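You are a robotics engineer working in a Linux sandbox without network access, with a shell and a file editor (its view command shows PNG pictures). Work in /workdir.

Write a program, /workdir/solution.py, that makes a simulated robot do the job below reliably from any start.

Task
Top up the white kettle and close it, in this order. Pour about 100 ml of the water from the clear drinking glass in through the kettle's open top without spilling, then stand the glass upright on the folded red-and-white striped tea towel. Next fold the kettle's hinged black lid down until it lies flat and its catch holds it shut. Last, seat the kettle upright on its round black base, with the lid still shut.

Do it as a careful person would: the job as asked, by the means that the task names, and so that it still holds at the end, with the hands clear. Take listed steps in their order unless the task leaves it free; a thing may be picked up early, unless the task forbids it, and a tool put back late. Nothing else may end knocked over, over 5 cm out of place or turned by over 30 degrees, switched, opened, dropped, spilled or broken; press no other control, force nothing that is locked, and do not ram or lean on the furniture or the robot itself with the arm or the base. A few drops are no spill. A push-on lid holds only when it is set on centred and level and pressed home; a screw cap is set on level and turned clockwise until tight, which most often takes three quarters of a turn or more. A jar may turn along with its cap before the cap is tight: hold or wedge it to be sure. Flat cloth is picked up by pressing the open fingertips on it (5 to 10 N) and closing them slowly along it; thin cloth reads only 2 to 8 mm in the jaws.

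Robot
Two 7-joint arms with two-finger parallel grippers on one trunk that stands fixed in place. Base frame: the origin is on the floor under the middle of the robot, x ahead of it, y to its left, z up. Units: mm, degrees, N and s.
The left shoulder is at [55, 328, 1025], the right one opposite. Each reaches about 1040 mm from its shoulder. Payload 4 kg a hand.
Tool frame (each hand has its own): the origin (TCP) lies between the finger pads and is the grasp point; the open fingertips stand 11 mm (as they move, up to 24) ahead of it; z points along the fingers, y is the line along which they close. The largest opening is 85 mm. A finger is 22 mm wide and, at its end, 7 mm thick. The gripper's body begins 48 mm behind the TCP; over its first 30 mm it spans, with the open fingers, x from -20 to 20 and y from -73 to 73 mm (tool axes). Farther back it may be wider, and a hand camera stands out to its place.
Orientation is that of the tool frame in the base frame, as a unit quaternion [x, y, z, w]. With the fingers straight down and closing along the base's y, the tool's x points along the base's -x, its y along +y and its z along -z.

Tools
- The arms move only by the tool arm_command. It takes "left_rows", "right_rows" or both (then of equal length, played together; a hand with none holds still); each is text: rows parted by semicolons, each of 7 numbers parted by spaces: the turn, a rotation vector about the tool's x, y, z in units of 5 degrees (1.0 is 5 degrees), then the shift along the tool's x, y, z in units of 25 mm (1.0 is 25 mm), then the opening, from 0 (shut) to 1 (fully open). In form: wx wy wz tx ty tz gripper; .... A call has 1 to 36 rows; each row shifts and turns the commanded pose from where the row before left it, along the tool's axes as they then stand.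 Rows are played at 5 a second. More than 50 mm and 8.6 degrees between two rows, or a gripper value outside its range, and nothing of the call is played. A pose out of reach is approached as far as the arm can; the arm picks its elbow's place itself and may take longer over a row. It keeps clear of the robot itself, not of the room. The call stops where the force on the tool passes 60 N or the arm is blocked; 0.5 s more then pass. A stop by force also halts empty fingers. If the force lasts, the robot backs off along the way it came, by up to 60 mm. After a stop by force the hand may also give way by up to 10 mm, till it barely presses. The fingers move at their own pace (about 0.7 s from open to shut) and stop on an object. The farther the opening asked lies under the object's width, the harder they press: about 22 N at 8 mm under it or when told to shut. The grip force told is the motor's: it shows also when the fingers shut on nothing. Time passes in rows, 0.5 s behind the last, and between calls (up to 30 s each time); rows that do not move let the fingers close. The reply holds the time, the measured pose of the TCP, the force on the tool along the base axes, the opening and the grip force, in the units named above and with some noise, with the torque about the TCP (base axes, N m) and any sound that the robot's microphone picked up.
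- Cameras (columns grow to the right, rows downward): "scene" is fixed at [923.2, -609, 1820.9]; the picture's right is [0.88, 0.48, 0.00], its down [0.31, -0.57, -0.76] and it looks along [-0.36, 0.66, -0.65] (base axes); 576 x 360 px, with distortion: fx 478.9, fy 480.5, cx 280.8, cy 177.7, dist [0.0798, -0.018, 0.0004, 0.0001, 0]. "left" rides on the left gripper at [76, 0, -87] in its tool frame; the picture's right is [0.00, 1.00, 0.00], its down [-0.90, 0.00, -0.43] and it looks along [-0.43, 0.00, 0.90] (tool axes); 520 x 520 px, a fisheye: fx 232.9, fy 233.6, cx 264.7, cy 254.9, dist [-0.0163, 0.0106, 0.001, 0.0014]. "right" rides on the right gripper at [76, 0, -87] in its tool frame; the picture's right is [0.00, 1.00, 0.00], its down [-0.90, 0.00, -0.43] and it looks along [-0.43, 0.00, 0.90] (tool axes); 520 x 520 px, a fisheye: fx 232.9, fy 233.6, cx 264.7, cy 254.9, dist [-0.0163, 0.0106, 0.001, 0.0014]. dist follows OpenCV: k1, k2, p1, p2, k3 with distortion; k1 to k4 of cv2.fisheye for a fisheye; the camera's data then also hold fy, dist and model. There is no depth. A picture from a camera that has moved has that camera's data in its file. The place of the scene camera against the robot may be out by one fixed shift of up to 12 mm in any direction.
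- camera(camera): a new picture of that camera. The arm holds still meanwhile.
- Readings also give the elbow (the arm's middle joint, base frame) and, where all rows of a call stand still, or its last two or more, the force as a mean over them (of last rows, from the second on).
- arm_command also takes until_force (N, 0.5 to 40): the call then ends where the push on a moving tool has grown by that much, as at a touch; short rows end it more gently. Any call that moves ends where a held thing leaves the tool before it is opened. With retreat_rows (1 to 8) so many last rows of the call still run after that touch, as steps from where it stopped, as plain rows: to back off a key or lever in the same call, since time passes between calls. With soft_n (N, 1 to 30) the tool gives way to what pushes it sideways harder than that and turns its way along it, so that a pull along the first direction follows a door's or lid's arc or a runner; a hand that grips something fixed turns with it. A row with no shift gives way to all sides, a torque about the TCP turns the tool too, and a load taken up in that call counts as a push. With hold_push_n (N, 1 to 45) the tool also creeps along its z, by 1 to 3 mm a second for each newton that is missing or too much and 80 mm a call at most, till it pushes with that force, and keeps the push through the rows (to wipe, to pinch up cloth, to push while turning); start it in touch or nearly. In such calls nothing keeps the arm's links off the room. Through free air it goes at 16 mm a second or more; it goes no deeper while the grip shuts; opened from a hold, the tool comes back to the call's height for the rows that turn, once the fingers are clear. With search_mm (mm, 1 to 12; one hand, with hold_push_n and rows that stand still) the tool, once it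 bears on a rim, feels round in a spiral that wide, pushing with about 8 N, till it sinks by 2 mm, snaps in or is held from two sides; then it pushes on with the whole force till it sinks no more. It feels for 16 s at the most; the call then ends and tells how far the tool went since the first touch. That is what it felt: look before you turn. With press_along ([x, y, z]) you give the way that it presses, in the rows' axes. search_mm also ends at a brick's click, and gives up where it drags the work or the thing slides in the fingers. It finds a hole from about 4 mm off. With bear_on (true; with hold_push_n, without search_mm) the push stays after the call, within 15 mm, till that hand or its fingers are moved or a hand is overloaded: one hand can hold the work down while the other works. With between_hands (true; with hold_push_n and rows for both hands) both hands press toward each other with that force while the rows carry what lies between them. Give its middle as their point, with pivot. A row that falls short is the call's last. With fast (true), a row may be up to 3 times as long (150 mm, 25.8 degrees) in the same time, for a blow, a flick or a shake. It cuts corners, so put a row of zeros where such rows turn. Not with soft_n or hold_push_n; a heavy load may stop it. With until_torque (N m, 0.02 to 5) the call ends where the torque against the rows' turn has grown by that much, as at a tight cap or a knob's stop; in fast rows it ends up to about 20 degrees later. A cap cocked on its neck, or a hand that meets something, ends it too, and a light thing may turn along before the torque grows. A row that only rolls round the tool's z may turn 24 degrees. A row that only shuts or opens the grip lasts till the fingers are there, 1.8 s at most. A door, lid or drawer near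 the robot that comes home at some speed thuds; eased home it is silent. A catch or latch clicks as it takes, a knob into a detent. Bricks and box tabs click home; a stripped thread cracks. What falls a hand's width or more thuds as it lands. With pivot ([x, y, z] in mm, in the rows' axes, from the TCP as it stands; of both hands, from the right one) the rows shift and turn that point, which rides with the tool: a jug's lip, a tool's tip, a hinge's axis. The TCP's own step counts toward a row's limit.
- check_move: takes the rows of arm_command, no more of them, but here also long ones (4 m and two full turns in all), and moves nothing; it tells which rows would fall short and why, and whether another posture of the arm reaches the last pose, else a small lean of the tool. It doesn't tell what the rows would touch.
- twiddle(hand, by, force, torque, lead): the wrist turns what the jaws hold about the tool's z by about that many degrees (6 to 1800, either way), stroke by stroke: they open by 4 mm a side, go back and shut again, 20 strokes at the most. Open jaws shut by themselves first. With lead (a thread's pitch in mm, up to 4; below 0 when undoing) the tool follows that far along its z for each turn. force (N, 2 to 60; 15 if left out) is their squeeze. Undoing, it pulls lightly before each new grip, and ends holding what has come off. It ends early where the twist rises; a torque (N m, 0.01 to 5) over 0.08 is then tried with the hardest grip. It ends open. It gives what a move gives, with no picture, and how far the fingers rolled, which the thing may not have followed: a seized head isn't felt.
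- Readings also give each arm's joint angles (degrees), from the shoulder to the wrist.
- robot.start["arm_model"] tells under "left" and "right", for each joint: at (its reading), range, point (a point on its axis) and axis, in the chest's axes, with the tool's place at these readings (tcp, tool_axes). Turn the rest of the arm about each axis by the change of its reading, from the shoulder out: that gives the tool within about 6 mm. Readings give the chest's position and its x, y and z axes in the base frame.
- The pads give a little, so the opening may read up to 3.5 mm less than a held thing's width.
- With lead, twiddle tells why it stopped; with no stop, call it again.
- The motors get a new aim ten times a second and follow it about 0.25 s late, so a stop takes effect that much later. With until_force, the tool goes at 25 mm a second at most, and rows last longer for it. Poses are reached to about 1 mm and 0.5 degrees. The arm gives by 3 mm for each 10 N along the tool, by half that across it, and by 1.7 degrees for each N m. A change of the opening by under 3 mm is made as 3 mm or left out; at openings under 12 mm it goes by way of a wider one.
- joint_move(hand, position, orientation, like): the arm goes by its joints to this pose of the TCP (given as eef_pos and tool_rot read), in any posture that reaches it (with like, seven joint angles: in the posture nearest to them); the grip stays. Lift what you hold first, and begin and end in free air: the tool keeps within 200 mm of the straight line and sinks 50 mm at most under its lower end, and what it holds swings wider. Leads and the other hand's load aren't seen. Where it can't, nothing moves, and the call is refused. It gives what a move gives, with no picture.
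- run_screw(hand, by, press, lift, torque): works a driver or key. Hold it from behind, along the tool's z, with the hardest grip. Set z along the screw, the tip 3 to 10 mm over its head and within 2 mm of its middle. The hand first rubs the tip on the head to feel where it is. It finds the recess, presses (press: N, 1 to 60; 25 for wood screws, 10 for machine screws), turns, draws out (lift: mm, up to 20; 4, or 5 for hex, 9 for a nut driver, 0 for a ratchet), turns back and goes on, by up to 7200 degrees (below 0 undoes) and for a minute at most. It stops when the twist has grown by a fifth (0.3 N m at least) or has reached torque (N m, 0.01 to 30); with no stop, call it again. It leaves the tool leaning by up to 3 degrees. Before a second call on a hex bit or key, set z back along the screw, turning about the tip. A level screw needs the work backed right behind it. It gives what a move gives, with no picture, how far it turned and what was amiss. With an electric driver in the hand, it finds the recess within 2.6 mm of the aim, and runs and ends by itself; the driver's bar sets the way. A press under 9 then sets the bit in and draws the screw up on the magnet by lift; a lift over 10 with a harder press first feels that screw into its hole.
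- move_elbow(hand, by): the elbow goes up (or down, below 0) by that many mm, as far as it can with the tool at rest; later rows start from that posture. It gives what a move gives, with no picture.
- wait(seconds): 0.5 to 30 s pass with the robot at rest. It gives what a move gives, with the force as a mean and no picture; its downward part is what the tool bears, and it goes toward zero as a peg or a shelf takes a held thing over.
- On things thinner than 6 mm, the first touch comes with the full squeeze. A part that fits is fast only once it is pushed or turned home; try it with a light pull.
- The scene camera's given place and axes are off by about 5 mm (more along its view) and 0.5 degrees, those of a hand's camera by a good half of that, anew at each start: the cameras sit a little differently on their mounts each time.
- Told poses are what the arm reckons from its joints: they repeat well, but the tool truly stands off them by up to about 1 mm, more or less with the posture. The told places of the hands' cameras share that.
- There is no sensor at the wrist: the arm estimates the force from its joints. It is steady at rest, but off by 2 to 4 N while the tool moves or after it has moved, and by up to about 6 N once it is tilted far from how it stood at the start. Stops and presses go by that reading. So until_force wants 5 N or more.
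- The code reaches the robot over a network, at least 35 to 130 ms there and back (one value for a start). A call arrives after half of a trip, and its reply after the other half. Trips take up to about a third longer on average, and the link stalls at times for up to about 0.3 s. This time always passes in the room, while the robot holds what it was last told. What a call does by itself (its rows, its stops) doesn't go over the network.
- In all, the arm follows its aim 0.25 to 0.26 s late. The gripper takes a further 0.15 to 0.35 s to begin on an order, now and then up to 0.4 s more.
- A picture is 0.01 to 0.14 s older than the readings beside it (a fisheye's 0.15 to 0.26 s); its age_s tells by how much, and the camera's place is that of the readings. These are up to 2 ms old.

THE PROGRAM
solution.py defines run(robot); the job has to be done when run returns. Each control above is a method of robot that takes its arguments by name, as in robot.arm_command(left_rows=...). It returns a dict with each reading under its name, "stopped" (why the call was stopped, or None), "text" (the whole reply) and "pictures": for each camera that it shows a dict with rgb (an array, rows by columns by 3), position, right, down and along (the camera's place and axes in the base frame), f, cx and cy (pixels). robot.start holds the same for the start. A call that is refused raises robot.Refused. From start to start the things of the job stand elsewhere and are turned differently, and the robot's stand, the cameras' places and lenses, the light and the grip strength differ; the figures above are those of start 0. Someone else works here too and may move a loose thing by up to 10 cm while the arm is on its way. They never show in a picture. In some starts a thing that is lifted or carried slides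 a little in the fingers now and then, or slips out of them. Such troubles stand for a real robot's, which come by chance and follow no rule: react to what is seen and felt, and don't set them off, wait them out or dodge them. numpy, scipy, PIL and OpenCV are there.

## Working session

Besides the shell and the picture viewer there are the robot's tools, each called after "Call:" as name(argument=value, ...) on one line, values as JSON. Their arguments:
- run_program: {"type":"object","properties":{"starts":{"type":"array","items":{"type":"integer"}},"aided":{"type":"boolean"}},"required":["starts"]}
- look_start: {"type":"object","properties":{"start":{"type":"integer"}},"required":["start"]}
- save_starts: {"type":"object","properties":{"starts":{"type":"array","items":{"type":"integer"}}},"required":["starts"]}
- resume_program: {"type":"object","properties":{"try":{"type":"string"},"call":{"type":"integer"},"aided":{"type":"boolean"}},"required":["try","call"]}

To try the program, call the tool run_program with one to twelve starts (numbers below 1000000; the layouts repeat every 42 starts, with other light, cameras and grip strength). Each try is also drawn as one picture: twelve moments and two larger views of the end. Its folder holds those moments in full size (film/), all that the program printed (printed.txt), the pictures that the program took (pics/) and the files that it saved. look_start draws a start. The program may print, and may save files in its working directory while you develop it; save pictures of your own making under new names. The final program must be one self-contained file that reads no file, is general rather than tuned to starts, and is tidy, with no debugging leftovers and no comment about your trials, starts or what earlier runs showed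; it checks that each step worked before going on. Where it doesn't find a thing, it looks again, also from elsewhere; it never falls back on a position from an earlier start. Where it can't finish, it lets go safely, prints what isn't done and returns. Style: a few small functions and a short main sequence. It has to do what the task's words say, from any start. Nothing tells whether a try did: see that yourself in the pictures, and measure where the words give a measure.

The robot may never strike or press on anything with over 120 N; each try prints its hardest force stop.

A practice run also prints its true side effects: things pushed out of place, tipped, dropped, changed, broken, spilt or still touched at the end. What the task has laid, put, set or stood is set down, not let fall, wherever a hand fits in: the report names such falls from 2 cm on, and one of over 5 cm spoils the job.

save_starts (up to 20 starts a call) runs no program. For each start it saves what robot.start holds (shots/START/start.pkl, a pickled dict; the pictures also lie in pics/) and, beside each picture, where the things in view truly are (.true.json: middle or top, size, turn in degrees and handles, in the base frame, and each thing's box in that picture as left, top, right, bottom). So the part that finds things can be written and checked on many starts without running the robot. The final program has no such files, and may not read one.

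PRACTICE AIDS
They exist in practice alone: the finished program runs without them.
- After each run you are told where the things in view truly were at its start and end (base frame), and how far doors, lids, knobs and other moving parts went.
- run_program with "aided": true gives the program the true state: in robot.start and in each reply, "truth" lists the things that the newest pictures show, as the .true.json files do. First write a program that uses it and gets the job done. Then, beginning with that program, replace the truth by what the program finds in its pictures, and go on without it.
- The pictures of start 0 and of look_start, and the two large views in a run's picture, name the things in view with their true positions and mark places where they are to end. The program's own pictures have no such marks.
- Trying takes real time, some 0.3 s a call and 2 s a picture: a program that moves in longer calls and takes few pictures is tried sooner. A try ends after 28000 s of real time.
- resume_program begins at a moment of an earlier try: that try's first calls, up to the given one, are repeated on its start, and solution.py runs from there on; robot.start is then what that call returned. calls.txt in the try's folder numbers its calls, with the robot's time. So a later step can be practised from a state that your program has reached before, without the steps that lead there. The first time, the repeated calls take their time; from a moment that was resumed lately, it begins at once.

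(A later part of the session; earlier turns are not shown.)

```bash
cd /workdir; ls; ls dev; ls runs; wc -l dev/p*.py
```

```text
dev
pics
runs
shots
solution.py
start0
base.py
devw.py
e1.py
e10.py
e2.py
e3.py
e4.py
e5.py
e6.py
e7.py
e8.py
e9.py
g1.py
kin.py
m0.png
m1.png
m2.png
m3.png
m4.png
mont.py
p1.py
p2a.py
p2b.py
p3.py
r1.png
r1.py
r2.py
r3.py
s1.py
show.py
t1.py
t2.py
t3.py
t4.py
t5.py
t6.py
t7.py
t8.py
t9.py
tab.py
util.py
v.png
v2.png
z1.py
z2.py
z3.py
004_start0
005_start3
006_start30
007_start33
008_start33
009_start33
010_start16
011_start0
012_start3
013_start3
014_start32
014_start34
015_start10
015_start17
015_start2
015_start22
015_start29
015_start8
016_start17
016_start8
  190 dev/p1.py
   55 dev/p2a.py
   59 dev/p2b.py
  289 dev/p3.py
  593 total
```

```bash
cd /workdir/dev; cat p1.py p2a.py
```

```text
"""Top up the kettle from the glass, stand the glass on the towel, shut the lid, seat the kettle.

Units are mm and degrees. A pose is a 4 x 4 matrix in the base frame. A thing's own frame has its
origin under the middle of its foot and z up; the kettle's x points to its handle.
"""
import copy
import itertools

import cv2
import numpy as np
from scipy.ndimage import binary_erosion, maximum_filter1d
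from scipy.optimize import least_squares
from scipy.spatial import cKDTree
from scipy.spatial.transform import Rotation

UP = np.array([0.0, 0.0, 1.0])
WORKTOP = 910.0
OPEN = 85.0
UPPER_ARM, FOREARM, HAND = 420.0, 314.0, 310.0


class Unfinished(Exception):
    """A step could not be done."""


# ---------------------------------------------------------------- geometry

def heading(yaw):
    return np.array([np.cos(np.radians(yaw)), np.sin(np.radians(yaw)), 0.0])


def bearing(vector):
    return np.degrees(np.arctan2(vector[1], vector[0]))


def unit(vectors):
    return vectors / np.linalg.norm(vectors, axis=-1, keepdims=True)


def pose(point=(0, 0, 0), turn=(0, 0, 0)):
    """The pose at a point, turned by a rotation vector."""
    result = np.eye(4)
    result[:3, :3], result[:3, 3] = cv2.Rodrigues(np.radians(np.array(turn, float)))[0], point
    return result


def turn_of(transform):
    return np.degrees(Rotation.from_matrix(transform[:3, :3]).as_rotvec())


def tool(point, yaw, pitch, roll=0):
    """A tool pose that points along yaw, pitched down, with the camera on top before the roll."""
    return pose(point, yaw * UP) @ pose(turn=(0, 90 + pitch, 0)) @ pose(turn=(180 + roll) * UP)


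def turned(transform, turn, about):
    return pose(about, turn) @ pose(-about) @ transform


def placed(transform, points):
    """Points of a frame in the outer frame; a stack of poses gives a stack of point sets."""
    return points @ transform[..., :3, :3].swapaxes(-1, -2) + transform[..., None, :3, 3]


def blend(poses, mm, degrees):
    """The straight way through the poses, in steps no longer than given."""
    steps = [poses[0]]
    for a, b in zip(poses, poses[1:]):
        shift, turn = b[:3, 3] - a[:3, 3], turn_of(b @ np.linalg.inv(a))
        count = int(np.ceil(max(np.linalg.norm(shift) / mm, np.linalg.norm(turn) / degrees, 1e-3)))
        for part in np.arange(1, count + 1) / count:
            steps.append(pose(part * shift) @ turned(a, part * turn, a[:3, 3]))
    return np.array(steps)


def line(corners, step=10):
    corners = np.array(corners, float)
    return np.vstack([np.linspace(a, b, 1 + int(np.linalg.norm(b - a) / step), endpoint=False)
                      for a, b in zip(corners, corners[1:])] + [corners[-1]])


def ring(radius, height, count):
    angles = np.linspace(0, 2 * np.pi, count, endpoint=False)
    return np.column_stack([radius * np.cos(angles), radius * np.sin(angles), np.full(count, height)])


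def lathe(*profile, step=10):
    """Points on a round surface with the given (radius, height) profile."""
    return np.vstack([ring(r, z, 1 + int(2 * np.pi * r / step)) for r, z in line(profile, step)])


def grid(*axes):
    return np.stack(np.meshgrid(*axes, indexing="ij"), -1).astype(float)


# ---------------------------------------------------------------- the arm

class Arm:
    def __init__(self, robot, hand):
        self.robot, self.hand, self.reply = robot, hand, robot.start
        self.model = robot.start["arm_model"][hand]
        self.chest = np.array(robot.start["chest position"])
        self.shoulder = self.chain(self.joints)[1][1]
        self.opening = OPEN
        self.camera_error = np.zeros(6)

    def read(self, name):
        return np.array(self.reply[f"{self.hand}_{name}"])

    @property
    def joints(self):
        return self.read("joint angles")

    @property
    def pose(self):
        return pose(self.read("eef_pos"), np.degrees(Rotation.from_quat(self.read("tool_rot")).as_rotvec()))

    def chain(self, joints):
        """The tool's pose and a point of each joint at the given joint angles."""
        motion, points = pose(self.chest), []
        for angle, at, point, axis in zip(joints, *(self.model[key] for key in ("at", "point", "axis"))):
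            points.append((motion @ [*point, 1])[:3])
            motion = motion @ turned(np.eye(4), (angle - at) * unit(np.array(axis)), np.array(point))
        rest = pose(self.model["tcp"])
        rest[:3, :3] = np.transpose(self.model["tool_axes"])
        return motion @ rest, np.array(points)

    def elbow_for(self, wrists, lean):
        """Where the elbow stands when it leans that far to the right of straight up."""
        span = np.linalg.norm(wrists - self.shoulder, axis=-1, keepdims=True)
        out = (wrists - self.shoulder) / span
        right = unit(np.cross(out, UP))
        along = np.minimum((UPPER_ARM ** 2 - FOREARM ** 2 + span ** 2) / (2 * span), UPPER_ARM)
        side = np.cos(np.radians(lean)) * np.cross(right, out) + np.sin(np.radians(lean)) * right
        return self.shoulder + along * out + np.sqrt(UPPER_ARM ** 2 - along ** 2) * side

    def posture(self, goal, lean, near):
        """Joint angles near the given ones for a tool pose and a lean of the elbow."""
        elbow = self.elbow_for(goal[:3, 3] - HAND * goal[:3, 2], lean)

        def misfit(joints):
            reached, points = self.chain(joints)
            error = np.linalg.inv(goal) @ reached
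            return np.r_[error[:3, 3], 5 * turn_of(error), 0.1 * (points[3] - elbow), 0.03 * (joints - near)]

        return least_squares(misfit, near, x_scale=30).x

    def take_posture(self, goal, lean=0, near=(0, 40, 0, 90, 0, 0, 0)):
        """Go by the joints, in steps short enough to keep the tool near the straight way."""
        start, end = self.joints, self.posture(goal, lean, np.array(near, float))
        for joints in np.linspace(start, end, 2 + int(np.abs(end - start).max() / 45))[1:]:
            step = self.chain(joints)[0]
            self.reply = self.robot.joint_move(
                hand=self.hand, position=step[:3, 3].tolist(), like=joints.tolist(),
                orientation=Rotation.from_matrix(step[:3, :3]).as_quat().tolist())

    def rows(self, steps):
        moves = np.linalg.inv(steps[:-1]) @ steps[1:]
        rows = [np.r_[turn_of(move) / 5, move[:3, 3] / 25, self.opening / OPEN] for move in moves]
        return {f"{self.hand}_rows": ";".join(" ".join(f"{value:.4f}" for value in row) for row in rows)}

    def can_follow(self, poses):
        steps = blend([self.pose, *poses], 1000, 180)
        return "fall short" not in self.robot.check_move(**self.rows(steps))["text"]

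    def follow(self, poses, mm=40, degrees=7, **options):
        """Move through the poses. Gives the reason if the arm stopped early."""
        steps = blend([self.pose, *poses], mm, degrees)[1:]
        for first in range(0, len(steps), 35):
            part = np.array([self.pose, *steps[first:first + 35]])
            self.reply = self.robot.arm_command(**self.rows(part), **options)
            if self.reply["stopped"] or "out of reach" in self.reply["text"]:
                return self.reply["stopped"] or "out of reach"
        return None

    def go(self, poses, mm=40, degrees=7):
        stop = self.follow(poses, mm, degrees)
        if stop:
            raise Unfinished(f"the arm stopped: {stop}")

    def grip(self, opening):
        """Set the opening and give the width that the fingers reached."""
        self.opening = opening
        self.follow([self.pose])
        return self.read("gripper_width")

    def look(self):
        self.reply = self.robot.wait(seconds=0.7)
        return Picture(self.robot.camera(camera=self.hand)["pictures"][self.hand], self.camera_error)


# ---------------------------------------------------------------- pictures

class Picture:
    def __init__(self, data, error=np.zeros(6)):
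        self.data = data
        self.told = pose(data["position"])
        self.told[:3, :3] = np.column_stack([data["right"], data["down"], data["along"]])
        self.camera = self.told @ pose(error[:3], error[3:])
        self.rgb = data["rgb"].astype(np.float32)
        self.light = np.log(cv2.GaussianBlur(self.rgb.mean(2), (0, 0), 0.7) + 25)

    def project(self, points):
        x, y, z = np.moveaxis((points - self.camera[:3, 3]) @ self.camera[:3, :3], -1, 0)
        k, off_axis = self.data["dist"], np.hypot(x, y) + 1e-9
        if self.data["model"] == "fisheye":
            angle = np.arctan2(off_axis, z)
            radius = angle * np.polyval([*k[::-1], 1], angle ** 2)
        else:
            slope = np.minimum(off_axis / np.maximum(z, 1e-6), 1.5)
            radius = slope * np.polyval([k[4], k[1], k[0], 1], slope ** 2)
        return np.stack([self.data["cx"] + self.data["f"] * radius * x / off_axis,
                         self.data["cy"] + self.data["fy"] * radius * y / off_axis], -1)

    def sample(self, image, points):
        """The image's values where rows of points appear; zero outside it."""
        return cv2.remap(image, self.project(points).astype(np.float32), None, cv2.INTER_LINEAR)

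    def speckle(self):
        """How strongly each place is speckled like the granite, which reads about 1."""
        xx, yy, xy = (cv2.Sobel(self.light, -1, *order) for order in ((2, 0), (0, 2), (1, 1)))
        spots = cv2.medianBlur(np.clip(400 * np.sqrt(np.abs(xx * yy - xy * xy)), 0, 255).astype(np.uint8), 11)
        return spots.astype(np.float32) / np.percentile(spots, 96)


def largest_patch(mask, least):
    mask = cv2.morphologyEx(mask.astype(np.uint8), cv2.MORPH_OPEN, np.ones((least, least), np.uint8))
    _, labels, stats, _ = cv2.connectedComponentsWithStats(mask)
    if len(stats) < 2:
        raise Unfinished("the worktop is not in view")
    return labels == 1 + np.argmax(stats[1:, cv2.CC_STAT_AREA])


def worktop_middle(picture):
    plane = grid(np.arange(0, 1300, 5), np.arange(-1200, 1200, 5), [WORKTOP])[:, :, 0]
    return plane[largest_patch(picture.sample(picture.speckle(), plane) > 0.45, 11)].mean(0)


def overview(arm, middle):
    """Three tool poses high over the worktop that look at it from different sides."""
    yaw, distance = bearing(middle - arm.shoulder), np.hypot(*(middle - arm.shoulder)[:2])
    point = middle - 150 * heading(yaw) + 400 * UP
    pitch = np.interp(distance, [550, 770], [68, 45])
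    return [tool(point + 80 * side * heading(yaw + 90), yaw + 10 * side, pitch, -40 * side) for side in (0, -1, 1)]
```

```bash
cd /workdir/dev; cat p2b.py p3.py
```

```text
def grain(picture, plane):
    """The fine pattern that the picture shows on the worktop's plane, with unit contrast."""
    flat = picture.sample(picture.light, plane)
    fine = cv2.GaussianBlur(flat, (0, 0), 1) - cv2.GaussianBlur(flat, (0, 0), 3)
    return np.clip(fine / np.sqrt(cv2.GaussianBlur(fine ** 2, (0, 0), 3) + 1e-4), -2, 2)


def matches(first, second, plane):
    """Places on the plane where the two pictures show the same patch of granite."""
    a, b = grain(first, plane), grain(second, plane)
    pairs = []
    for row, column in itertools.product(range(20, len(a) - 20, 14), repeat=2):
        fit = cv2.matchTemplate(b[row - 20:row + 21, column - 20:column + 21],
                                a[row - 10:row + 11, column - 10:column + 11], cv2.TM_CCOEFF_NORMED)
        fine = cv2.resize(fit, None, fx=9, fy=9, interpolation=cv2.INTER_CUBIC)
        if fit.max() > 0.7 and np.mean(fit > 0.5 * fit.max()) < 0.05:
            shift = (np.array(np.unravel_index(fine.argmax(), fine.shape)) - 94) / 9
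            pairs.append([plane[row, column], plane[row, column] + (plane[1, 1] - plane[0, 0]) * [*shift, 0]])
    return np.reshape(pairs, (-1, 2, 3))


def camera_error(pictures, plane):
    """How the hand camera sits off its told place: the error with which its views of the granite agree."""
    found = [(views, matches(*views, plane)) for views in itertools.combinations(pictures, 2)]

    def on_worktop(picture, points, error):
        camera = picture.told @ pose(error[:3], error[3:])
        rays = placed(camera @ np.linalg.inv(picture.told), points) - camera[:3, 3]
        return (camera[:3, 3] + rays * (WORKTOP - camera[2, 3]) / rays[:, 2:])[:, :2]

    def misfit(error):
        gaps = [on_worktop(a, pairs[:, 0], error) - on_worktop(b, pairs[:, 1], error) for (a, b), pairs in found]
        return np.r_[np.vstack(gaps).ravel(), error / [3, 3, 3, 0.3, 0.3, 0.3]]

    result=least_squares(misfit, np.zeros(6), loss="cauchy", f_scale=0.7)
    print('calib',[len(p) for _,p in found],np.round(result.x,2),'res %.2f from %.2f'%(np.median(np.abs(result.fun)),np.median(np.abs(misfit(np.zeros(6))))))
    return result.x


def bare_worktop(pictures, plane):
    """Where on the plane two pictures agree on the granite's pattern."""
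    grains = [grain(picture, plane) * (picture.sample(picture.speckle(), plane) > 0.3) for picture in pictures]
    agreement = np.max([cv2.blur(a * b, (15, 15)) for a, b in itertools.combinations(grains, 2)], 0)
    return cv2.morphologyEx((agreement > 0.4).astype(np.uint8), cv2.MORPH_OPEN, np.ones((15, 15), np.uint8)) > 0


def find_walls(plane, bare, shoulder):
    """The worktop's long straight outer edges that do not face the robot, as normals and distances."""
    normals = ring(1, 0, 720)
    outline = plane[bare & ~binary_erosion(bare, border_value=1)] @ normals.T
    edges = np.percentile(plane[bare][::9] @ normals.T, 98, axis=0) + np.arange(0, 60, 2)[:, None]
    votes = np.array([np.exp(-((outline - edge) / 6) ** 2).sum(0) for edge in edges])
    length, distance = votes.max(0), edges[votes.argmax(0), np.arange(len(normals))]
    length[normals @ shoulder > distance] = 0
    rivals = maximum_filter1d(np.maximum(length, np.roll(length, 360)), 240, mode="wrap")
    is_wall = (length == rivals) & (length > 40)
    return normals[is_wall], distance[is_wall]


# ---------------------------------------------------------------- the things

GLASS_TOP, GLASS_RADIUS = 92.0, 39.0
KETTLE_TOP, MOUTH_RADIUS = 196.0, 61.0
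HINGE, LID_OPEN = np.array([63.0, 0.0, 199.0]), 82.0
HANDLE = line([(66, 0, 178), (108, 0, 178), (126, 0, 158), (126, 0, 55), (108, 0, 35), (78, 0, 35)])
TOWEL_TOP, BASE_FLOOR, BASE_TOP, BASE_RADIUS = 17.0, 17.0, 23.0, 89.5
STAR = 11 * np.vstack([np.eye(3), -np.eye(3)])


def lid_frame(angle):
    """The lid's frame in the kettle's; it lies along -x from the hinge."""
    return pose(HINGE, (0, angle, 0))


def kettle_shape(lid_angle):
    lid = lathe((61, 0), (20, 12), (12, 28)) - [61, 0, 0]
    switch = line([(78, 0, 20), (115, 0, 20)]) @ pose(turn=59 * UP)[:3, :3]
    return np.vstack([lathe((78, 0), (78, 20), (MOUTH_RADIUS, KETTLE_TOP)),
                      line([(-64, 0, 165), (-81, 0, KETTLE_TOP)]),
                      (np.vstack([HANDLE, switch])[:, None] + STAR).reshape(-1, 3),
                      placed(lid_frame(lid_angle), lid[lid[:, 0] > -110])])


SHAPES = {"glass": lathe((34, 0), (GLASS_RADIUS + 1, GLASS_TOP)),
          "base": lathe((BASE_RADIUS, 0), (BASE_RADIUS, BASE_TOP)),
          "bottle": lathe((31, 0), (31, 130), (18, 165), (18, 188)),
          "tin": lathe((37, 0), (37, 82))}


class World(dict):
    """The pose of each thing by its name, with the walls, the idle arm and the lid's angle."""

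    def __init__(self, walls, idle_arm):
        self.walls, self.idle_arm, self.lid_angle = walls, idle_arm, LID_OPEN

    def shape(self, name):
        return kettle_shape(self.lid_angle) if name == "kettle" else SHAPES.get(name, np.zeros((0, 3)))

    def but(self, **poses):
        """A copy in which the named things stand elsewhere."""
        other = copy.copy(self)
        other.update(poses)
        return other


# ---------------------------------------------------------------- planning

ENOUGH, LEAST = 25.0, 3.0
SHOULDER_TORQUE = 34.5


def hand_spheres(opening):
    half = opening / 2
    paired = np.array([(0, half + 4, 8, 10), (0, half + 5, -12, 11), (0, half + 10, -35, 15),
                       (0, 30 + 0.55 * half, -62, 21), (0, 14, -105, 36), (50, 22, -162, 28)])
    single = [(0, 0, -70, 22), (76, 0, -97, 26), (0, 0, -140, 40), (0, 0, -180, 40), (0, 0, -220, 40),
              (0, 0, -260, 42), (0, 0, -HAND, 55)]
    return np.vstack([paired, paired * [1, -1, 1, 1], single])


class Room:
    """Tells by how many mm a way keeps clear of the things, the walls and the ends of the arm's reach."""

    def __init__(self, arm, world, without=(), held=None, opening=OPEN, lean=0):
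        self.arm, self.walls, self.lean = arm, world.walls, lean
        self.hand = hand_spheres(opening)
        self.load = np.zeros((0, 3))
        if held:
            name, grip = held
            without = (name, *without)
            self.load = placed(grip, world.shape(name)[::5 if name == "glass" else 13])
        self.things = cKDTree(np.vstack([world.idle_arm] + [
            placed(world[name], world.shape(name)) for name in world if name not in without]))

    def margin(self, poses):
        poses, shoulder = blend(poses, 25, 12), self.arm.shoulder
        wrists = poses[:, :3, 3] - HAND * poses[:, :3, 2]
        span = np.linalg.norm(wrists - shoulder, axis=1)
        elbows = self.arm.elbow_for(wrists, self.lean)
        bend = np.degrees(np.arccos(np.sum(unit(wrists - elbows) * poses[:, :3, 2], 1).clip(-1, 1)))
        reach = min(UPPER_ARM + FOREARM - span.max(), span.min() - 250, 2 * (115 - bend.max()))
        if reach < 0:
            return reach
        forearm = np.linspace(wrists, elbows, 5, axis=1)[:, 1:]
        centres = np.concatenate([placed(poses, self.hand[:, :3]), forearm, placed(poses, self.load)], 1)
        radii = np.r_[self.hand[:, 3], 45, 45, 45, 60, np.zeros(len(self.load))]
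        things = self.things.query(centres, distance_upper_bound=100)[0]
        walls = np.min(self.walls[1] - centres @ self.walls[0].T, -1, initial=np.inf)
        worktop = np.where(radii > 0, centres[..., 2] - WORKTOP + 15, np.inf)
        return min(reach, (np.min([things, walls, worktop], 0) - radii).min())

    def route(self, start, goal):
        """A short way between two poses that keeps as clear as its ends allow, or None."""
        def detours(end):
            ahead = heading(bearing(end[:3, 2]))
            return [pose(up * UP + out * ahead) @ end for up in (0, 70, 150, 240, 320) for out in (0, -110, 110)]

        def length(way):
            return np.linalg.norm(np.diff(np.array(way)[:, :3, 3], axis=0), axis=1).sum()

        near, far = ([way for way in ([end, via] for via in detours(end))
                      if self.margin(way) >= min(self.margin([end]), ENOUGH) - 4] for end in (start, goal))
        needed = max(min(self.margin([start]), self.margin([goal]), ENOUGH) - 4, 0)
        for way in sorted((a + b[::-1] for a in near for b in far), key=length):
            if self.margin(way[1:3]) >= needed:
                return way[1:]
        return None


def ranked(room, plans, start=None):
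    """The plans' keys with their scores, best first: clear of everything, and near to the start."""
    def score(plan):
        effort = 0
        if start is not None:
            change = np.linalg.inv(start) @ plan[0]
            effort = np.linalg.norm(change[:3, 3]) / 150 + np.linalg.norm(turn_of(change)) / 30
        margin = room.margin(plan)
        return min(margin, ENOUGH) - effort * (margin > LEAST) * min(margin, ENOUGH) / ENOUGH

    return sorted(((score(plan), key) for key, plan in plans.items()), key=lambda pair: -pair[0])


def best_score(room, plans):
    return ranked(room, plans)[0][0]


YAWS = range(-180, 180, 10)
GLASS_GRIPS = {15: (37, 6), 30: (25, 5), 45: (22, 3), 60: (24, 0)}


def glass_grip(pitch):
    """The glass's pose in the tool; a steeper hand takes it nearer to its rim."""
    under_rim, short = GLASS_GRIPS[pitch]
    return np.linalg.inv(tool((-short, 0, GLASS_TOP - under_rim), 0, pitch))


def kettle_grip(side):
    """The kettle's pose in the tool: one finger hooks under the handle's bend, the other backs its bar."""
    return np.linalg.inv(tool((125.5, 5 * side, 128), 90 * side, 10, 50 * side))


def view_plans(target):
    point = target[:3, 3]
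    return {(yaw, pitch): [tool(point + rise * UP - back * heading(yaw), yaw, pitch)]
            for yaw in YAWS for pitch, back, rise in ((35, 150, 130), (60, 60, 170))}


def take_plans(world, grip):
    plans = {}
    for yaw in YAWS:
        grasp = pose(world["glass"][:3, 3], yaw * UP) @ np.linalg.inv(grip)
        plans[yaw] = [pose(-80 * heading(yaw) + 10 * UP) @ grasp, grasp, pose(40 * UP) @ grasp]
    return plans


def pouring(world, grip, yaw, side, tilt):
    """The tool's pose with the glass tilted sideways and its lip just short of the mouth's middle."""
    toward = heading(yaw + 90 * side)
    height = KETTLE_TOP + np.interp(tilt, [0, 35, 60], [112, 85, 60])
    lip = world["kettle"][:3, 3] - 14 * toward + height * UP
    upright = pose(lip - GLASS_RADIUS * toward - GLASS_TOP * UP, yaw * UP)
    return turned(upright, tilt * np.cross(UP, toward), lip) @ np.linalg.inv(grip)


def pour_plans(world, grip, last_tilt=75):
    plans = {}
    for yaw, side in itertools.product(YAWS, (1, -1)):
        tilts = [pouring(world, grip, yaw, side, tilt) for tilt in np.linspace(0, last_tilt, 4)]
        plans[yaw, side] = [pose(-110 * heading(yaw) + 10 * UP) @ tilts[0], *tilts]
    return plans


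def stand_plans(world, grip):
    plans = {}
    for yaw in YAWS:
        down = pose(world["towel"][:3, 3] + TOWEL_TOP * UP, yaw * UP) @ np.linalg.inv(grip)
        back = -heading(yaw)
        plans[yaw] = [pose(80 * back + 90 * UP) @ down, pose(20 * UP) @ down, down, pose(75 * back + 20 * UP) @ down]
    return plans


def pinch_plans(world, turn):
    """Pinch the rim, away from the spout and the hinge, and turn the kettle on the spot."""
    kettle, plans = world["kettle"], {}
    for spot, side, pitch in itertools.product((-135, -115, -95, -75, 75, 95, 115, 135), (1, -1), (45, 60, 80)):
        yaw = spot + 90 * side
        pinch = kettle @ tool(60 * heading(spot) + 5 * heading(yaw) + (KETTLE_TOP - 12) * UP, yaw, pitch)
        arc = [turned(pinch, part * turn * UP, kettle[:3, 3]) for part in np.linspace(0, 1, 7)]
        plans[spot, side, pitch] = [pose(70 * UP) @ pinch, *arc, pose(60 * UP) @ arc[-1]]
    return plans


def lid_plans(world):
    """From the side, the shut fingertips follow the back of the lid down, beside its knob."""
    plans = {}
    for side, swerve, pitch in itertools.product((1, -1), (-20, 0, 20), (25, 35, 50)):
        def pushing(angle, gap):
            tip = lid_frame(angle) @ [-86, -28 * side, gap, 1]
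            return world["kettle"] @ tool(tip[:3], 90 * side + swerve, pitch) @ pose(-18 * UP)

        ready = pushing(LID_OPEN, 42)
        arc = [pushing(angle, 18) for angle in np.linspace(LID_OPEN, 12, 7)]
        plans[side, swerve, pitch] = [ready @ pose(-90 * UP), ready, *arc, pushing(0, 8)]
    return plans


def hook_plans(world):
    plans = {}
    for side in (1, -1):
        hooked = world["kettle"] @ np.linalg.inv(kettle_grip(side))
        low = pose(-14 * UP) @ hooked
        plans[side] = [low @ pose(-65 * UP), low, pose(95 * UP) @ hooked]
    return plans


def seat_plans(world, grip):
    plans = {}
    for yaw in YAWS:
        seated = pose(world["base"][:3, 3] + BASE_FLOOR * UP, yaw * UP) @ np.linalg.inv(grip)
        back = -heading(bearing(seated[:3, 2]))
        plans[yaw] = [pose(70 * back + 80 * UP) @ seated, pose(70 * UP) @ seated, seated]
    return plans


def shoulder_torque(arm, holding, grip, lean):
    """The torque (N m) on the second joint from the weights (N) of the arm and the kettle."""
    wrist = holding[:3, 3] - HAND * holding[:3, 2]
    points = np.array([arm.elbow_for(wrist, lean), wrist, holding[:3, 3], (holding @ grip)[:3, 3]]) - arm.shoulder
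    return [19.5, 19.4, 10.4, 15] @ points[:, :2] @ unit(points[0, :2]) / 1000


def best_seat(arm, world, grip):
    """Score, kettle yaw and elbow lean of the best way to seat the kettle and draw the hand out."""
    choices, plans = [], seat_plans(world, grip)
    for lean in (0, 35, -35, 70, -70):
        carrying = Room(arm, world, ("base",), ("kettle", grip), lean=lean)
        leaving = Room(arm, world, ("base", "kettle"), lean=lean)
        for yaw, plan in plans.items():
            margin = min(carrying.margin(plan), leaving.margin([plan[-1] @ pose(-60 * UP)]), ENOUGH)
            overload = max(shoulder_torque(arm, plan[-1], grip, lean) - SHOULDER_TORQUE + 1.5, 0)
            choices.append((margin * np.exp(-overload / 4) - abs(lean) / 70, yaw, lean))
    return max(choices)


def kettle_scores(arm, world, seats):
    """For each side of the handle, how well the lid can be shut and the kettle carried from it."""
    room = Room(arm, world.but(glass=pose(TOWEL_TOP * UP) @ world["towel"]), ("kettle",))
    lid = best_score(room, lid_plans(world))
    return {side: min(lid, room.margin(plan), seats[side]) for side, plan in hook_plans(world).items()}


def best_glass_pitch(arm, world):
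    """Score and pitch of the grip with which the glass can best be taken, poured and stood."""
    choices = []
    for pitch in GLASS_GRIPS:
        grip = glass_grip(pitch)
        empty, carrying = Room(arm, world, ("glass",)), Room(arm, world, held=("glass", grip))
        score = min(best_score(empty, take_plans(world, grip)), best_score(empty, stand_plans(world, grip)),
                    best_score(carrying, pour_plans(world, grip)))
        choices.append((score - pitch / 10, pitch))
        if score > 0.9 * ENOUGH:
            break
    return max(choices)


def sweep_margin(arm, world, turn):
    """How clear the kettle keeps of the other things when it is turned on the spot."""
    others, kettle = Room(arm, world, ("kettle",)).things, world["kettle"]
    outline = kettle_shape(LID_OPEN)
    outline = outline[np.hypot(*outline[:, :2].T) > 82]
    points = placed(blend([kettle, kettle @ pose(turn=turn / 2 * UP), kettle @ pose(turn=turn * UP)], 10, 6), outline)
    return min(others.query(points)[0].min(), np.min(world.walls[1] - points @ world.walls[0].T, initial=np.inf))


def wanted_turn(arm, world):
    """The turn of the kettle that leaves the most room for the steps to come; small turns are preferred."""
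    later = world.but(glass=pose(TOWEL_TOP * UP) @ world["towel"])
    seats = {side: best_seat(arm, later, kettle_grip(side))[0] for side in (1, -1)}
    best = (-np.inf, 0)
    for turn in sorted(range(-180, 181, 15), key=abs):
        cost = 4 * bool(turn) + abs(turn) / 30
        turned_world = world.but(kettle=world["kettle"] @ pose(turn=turn * UP))
        score = max(kettle_scores(arm, turned_world, seats).values())
        if score - cost > best[0] and (turn == 0 or sweep_margin(arm, world, turn) > 8):
            best = max(best, (min(score, best_glass_pitch(arm, turned_world)[0] + 4) - cost, turn))
    return best[1]
```

```bash
cd /workdir/dev; cat devw.py t9.py s1.py util.py show.py t8.py; cat ../shots/0/pics/000_scene.true.json | head -c 2500
```

```text
# dev helpers: true world of a saved start
def true_poses(T):
    W={}
    if 'kettle' in T:
        k=T['kettle']; c=np.array(k['centre'][:2]+[0.])-33*heading(k['yaw']); c[2]=k['foot_top_z'][0] if k['tilt']==0 else k['centre'][2]-98
        W['kettle']=pose(c,k['yaw']*UP)
    for a,b in (('glass','drinking glass'),('towel','folded tea towel'),('base','kettle base'),('bottle','bottle of washing-up liquid'),('tin','empty condensed milk tin')):
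        if b in T:
            t=T[b]; c=t.get('centre') or t['top']; W[a]=pose(list(c[:2])+[c[2]-46 if a=='glass' else WORKTOP])
    return W
def idle_points(arm):
    tool_pose,points=arm.chain(arm.joints)
    spine=line([*points[1:],tool_pose[:3,3]],25)
    return (spine[:,None]+5.5*STAR).reshape(-1,3)
import sys
for f in('p1','p2a','p2b','p3','devw'): exec(open(f+'.py').read())
from util import load,truth
import time,pickle
np.set_printoptions(precision=0,suppress=True,linewidth=200)
class R: pass
def room_of(i):
    r=R(); r.start=load(i); T=truth(i)
    if 'kettle base' not in T: T['kettle base']={'top':[900,300,927]}
    W=true_poses(T); p=Picture(r.start['pictures']['scene']); m=worktop_middle(p)
    b=W['base'][:3,3]; th=45 if b[1]>600 else -45 if b[1]<0 else 0
    plane=grid(np.arange(0,1300,5),np.arange(-1200,1200,5),[WORKTOP])[:,:,0]
    pts=plane[largest_patch(p.sample(p.speckle(),plane)>0.45,15)]
    n=np.array([heading(th),heading(th+90)])
    d=np.array([1114.,455.]) if th else np.percentile(pts@n.T,98.5,axis=0)+8
    if not th: d[1]=min(d[1],600); d[0]=min(d[0],1152)
    arms=sorted((Arm(r,h) for h in('left','right')),key=lambda a:np.linalg.norm(a.shoulder-m))
    w=World((n,d),idle_points(arms[1])); w.update(W)
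    for nm,(a,c) in (('bottle',(92,569)),('tin',(70,470))): w[nm]=pose(n[0]*(d[0]-a)+n[1]*(d[1]-c)+WORKTOP*UP)
    return arms[0],w
if __name__=='__main__':
  for i in map(int,sys.argv[1:]) if len(sys.argv)>1 else range(42):
    arm,w=room_of(i); t=time.time()
    turn=wanted_turn(arm,w); t=time.time()-t
    yaw=bearing(w['kettle'][:3,0]); pin=ranked(Room(arm,w,('kettle',),opening=30),pinch_plans(w,np.clip(turn,-60,60)))[0] if turn else ''
    w=w.but(kettle=w['kettle']@pose(turn=turn*UP)); later=w.but(glass=pose(17*UP)@w['towel'])
    seats={s:best_seat(arm,later,kettle_grip(s)) for s in(1,-1)}
    ks=kettle_scores(arm,w,{s:seats[s][0] for s in seats}); s=max(ks,key=ks.get)
    tq=shoulder_torque(arm,seat_plans(w,kettle_grip(s))[seats[s][1]][-1],kettle_grip(s),seats[s][2])
    print(i,w.walls[1],'yaw %.0f turn %d'%(yaw,turn),'glass',np.array(best_glass_pitch(arm,w)),'side',s,'%.0f'%ks[s],'seat',np.array(seats[s]),'%.1f'%tq,'t%.0f'%t,pin and ('pinch %.0f'%pin[0],pin[1]),flush=True)
def run(robot):
    np.set_printoptions(precision=0,suppress=True,linewidth=200)
    middle=worktop_middle(Picture(robot.start['pictures']['scene']))
    arm=min((Arm(robot,h) for h in('left','right')),key=lambda a:np.linalg.norm(a.shoulder-middle))
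    views=overview(arm,middle)
    raised=arm.pose
    raised[:3,3]=arm.shoulder+300*heading(bearing(raised[:3,3]-arm.shoulder))+255*UP
    arm.go([raised])
    arm.take_posture(views[0],0)
    import pickle; L=[]
    low=tool(middle-200*heading(bearing(middle-arm.shoulder))+360*UP,bearing(middle-arm.shoulder)+25,20)
    for v in views+[low]:
        arm.go([v]); r=robot.camera(camera=arm.hand); L.append((r['pictures'][arm.hand],r['truth']))
        robot.wait(seconds=1); r=robot.camera(camera=arm.hand); L.append((r['pictures'][arm.hand],r['truth']))
    pickle.dump(L,open('log.pkl','wb'))
import pickle,json,numpy as np,cv2
def load(i): return pickle.load(open(f'/workdir/shots/{i}/start.pkl','rb'))
def truth(i):
    T={}
    for c in ['left','right','scene']:
        for t in json.load(open(f'/workdir/shots/{i}/pics/000_{c}.true.json'))['things']:
            T.setdefault(t['name'],{}).update(t)
    return T
def project(p,P):
    P=np.asarray(P,float)-p['position']
    x,y,z=P@np.array(p['right']),P@np.array(p['down']),P@np.array(p['along'])
    k=p['dist']
    if p['model']=='fisheye':
        r=np.hypot(x,y)+1e-9; t=np.arctan2(r,z); t2=t*t
        s=t*(1+t2*(k[0]+t2*(k[1]+t2*(k[2]+t2*k[3]))))/r
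        u,v=x*s,y*s
    else:
        x,y=x/z,y/z; r2=x*x+y*y; s=1+r2*(k[0]+r2*(k[1]+r2*k[4]))
        u=x*s+2*k[2]*x*y+k[3]*(r2+2*x*x); v=y*s+k[2]*(r2+2*y*y)+2*k[3]*x*y
    return np.stack([p['cx']+p['f']*u,p['cy']+p['fy']*v],-1)
def rect(p,xs,ys,z=910):
    X,Y=np.meshgrid(xs,ys,indexing='ij')
    uv=project(p,np.stack([X,Y,np.full_like(X,z,dtype=float)],-1)).astype(np.float32)
    return cv2.remap(p['rgb'],uv[...,0],uv[...,1],cv2.INTER_LINEAR)
def loadpic(f):
    f=f.replace('.png','').replace('.json','')
    p=json.load(open(f+'.json')); p['rgb']=cv2.imread(f+'.png')[:,:,::-1].copy()
    for k in('position','right','down','along','dist'): p[k]=np.array(p[k],float)
    return p
def save(f,rgb): cv2.imwrite(f,np.ascontiguousarray(rgb[:,:,::-1]))
def grid(ims,n):
    ims=list(ims)
    while len(ims)%n: ims.append(np.zeros_like(ims[0]))
    return np.vstack([np.hstack(ims[r:r+n]) for r in range(0,len(ims),n)])
import sys,glob,cv2,numpy as np
from util import grid
d=sys.argv[1]; pat=sys.argv[2]; n=int(sys.argv[3]) if len(sys.argv)>3 else 3; sc=float(sys.argv[4]) if len(sys.argv)>4 else 1
fs=sorted(glob.glob(f'/workdir/runs/{d}*/pics/{pat}.png'))
if len(sys.argv)>5: fs=eval('fs['+sys.argv[5]+']')
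ims=[]
for f in fs:
    im=cv2.resize(cv2.imread(f),None,fx=sc,fy=sc,interpolation=cv2.INTER_CUBIC if sc>1 else cv2.INTER_AREA); cv2.putText(im,f.split('/')[-1][:-4],(2,14),0,0.5,(0,255,255),1); ims.append(im)
cv2.imwrite('/workdir/dev/v.png',grid(ims,n))
for f in('p1','p2a','p2b'): exec(open(f+'.py').read())
from util import load,truth,save,grid as mont
import time,pickle
np.set_printoptions(precision=2,suppress=True,linewidth=200)
for s in (2,22,10,17,8):
    L=pickle.load(open(f'/workdir/runs/015_start{s}/log.pkl','rb'))
    m=worktop_middle(Picture(load(s)['pictures']['scene']))
    ax=np.arange(-600,600,2.5); plane=m+grid(ax,ax,[0])[:,:,0]
    e=camera_error([Picture(p) for p,_ in L],plane)
    P=[Picture(p,e) for p,_ in L]
    n,d=find_walls(plane,bare_worktop(P,plane),np.array([55,328*np.sign(m[1]),0]))
    print(s,np.array([bearing(x) for x in n]),d)
{"time_s": 0.0, "things": [{"name": "drinking glass", "centre": [615.0, -91.0, 956.0], "size": [79.0, 79.0, 92.0], "yaw": 109.0, "tilt": 0, "foot_top_z": [910.0, 1002.0], "box": [255, 267, 293, 322]}, {"name": "kettle", "centre": [823.0, 133.0, 1008.0], "size": [219.0, 156.0, 196.0], "yaw": -12.0, "tilt": 0, "foot_top_z": [910.0, 1106.0], "handles": [[914.0, 114.0, 1023.0]], "box": [354, 187, 458, 294]}, {"name": "folded tea towel", "centre": [562.0, 224.0, 918.0], "size": [158.0, 164.0, 17.0], "yaw": 54.0, "tilt": 0, "foot_top_z": [909.0, 927.0], "box": [277, 183, 355, 239]}, {"name": "kettle lid", "centre": [844.0, 129.0, 1166.0], "handles": [[865.0, 124.0, 1186.0]], "moves": "turns", "axis": [0.2, 0.98, 0.0], "pivot": [852.0, 127.0, 1109.0], "now": 81.8, "shut_open": [0.0, 82.0], "box": [414, 167, 446, 224]}, {"name": "kettle base", "top": [959.0, 317.0, 927.0], "size": [20.0, 20.0], "yaw": -64.0}]}
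```

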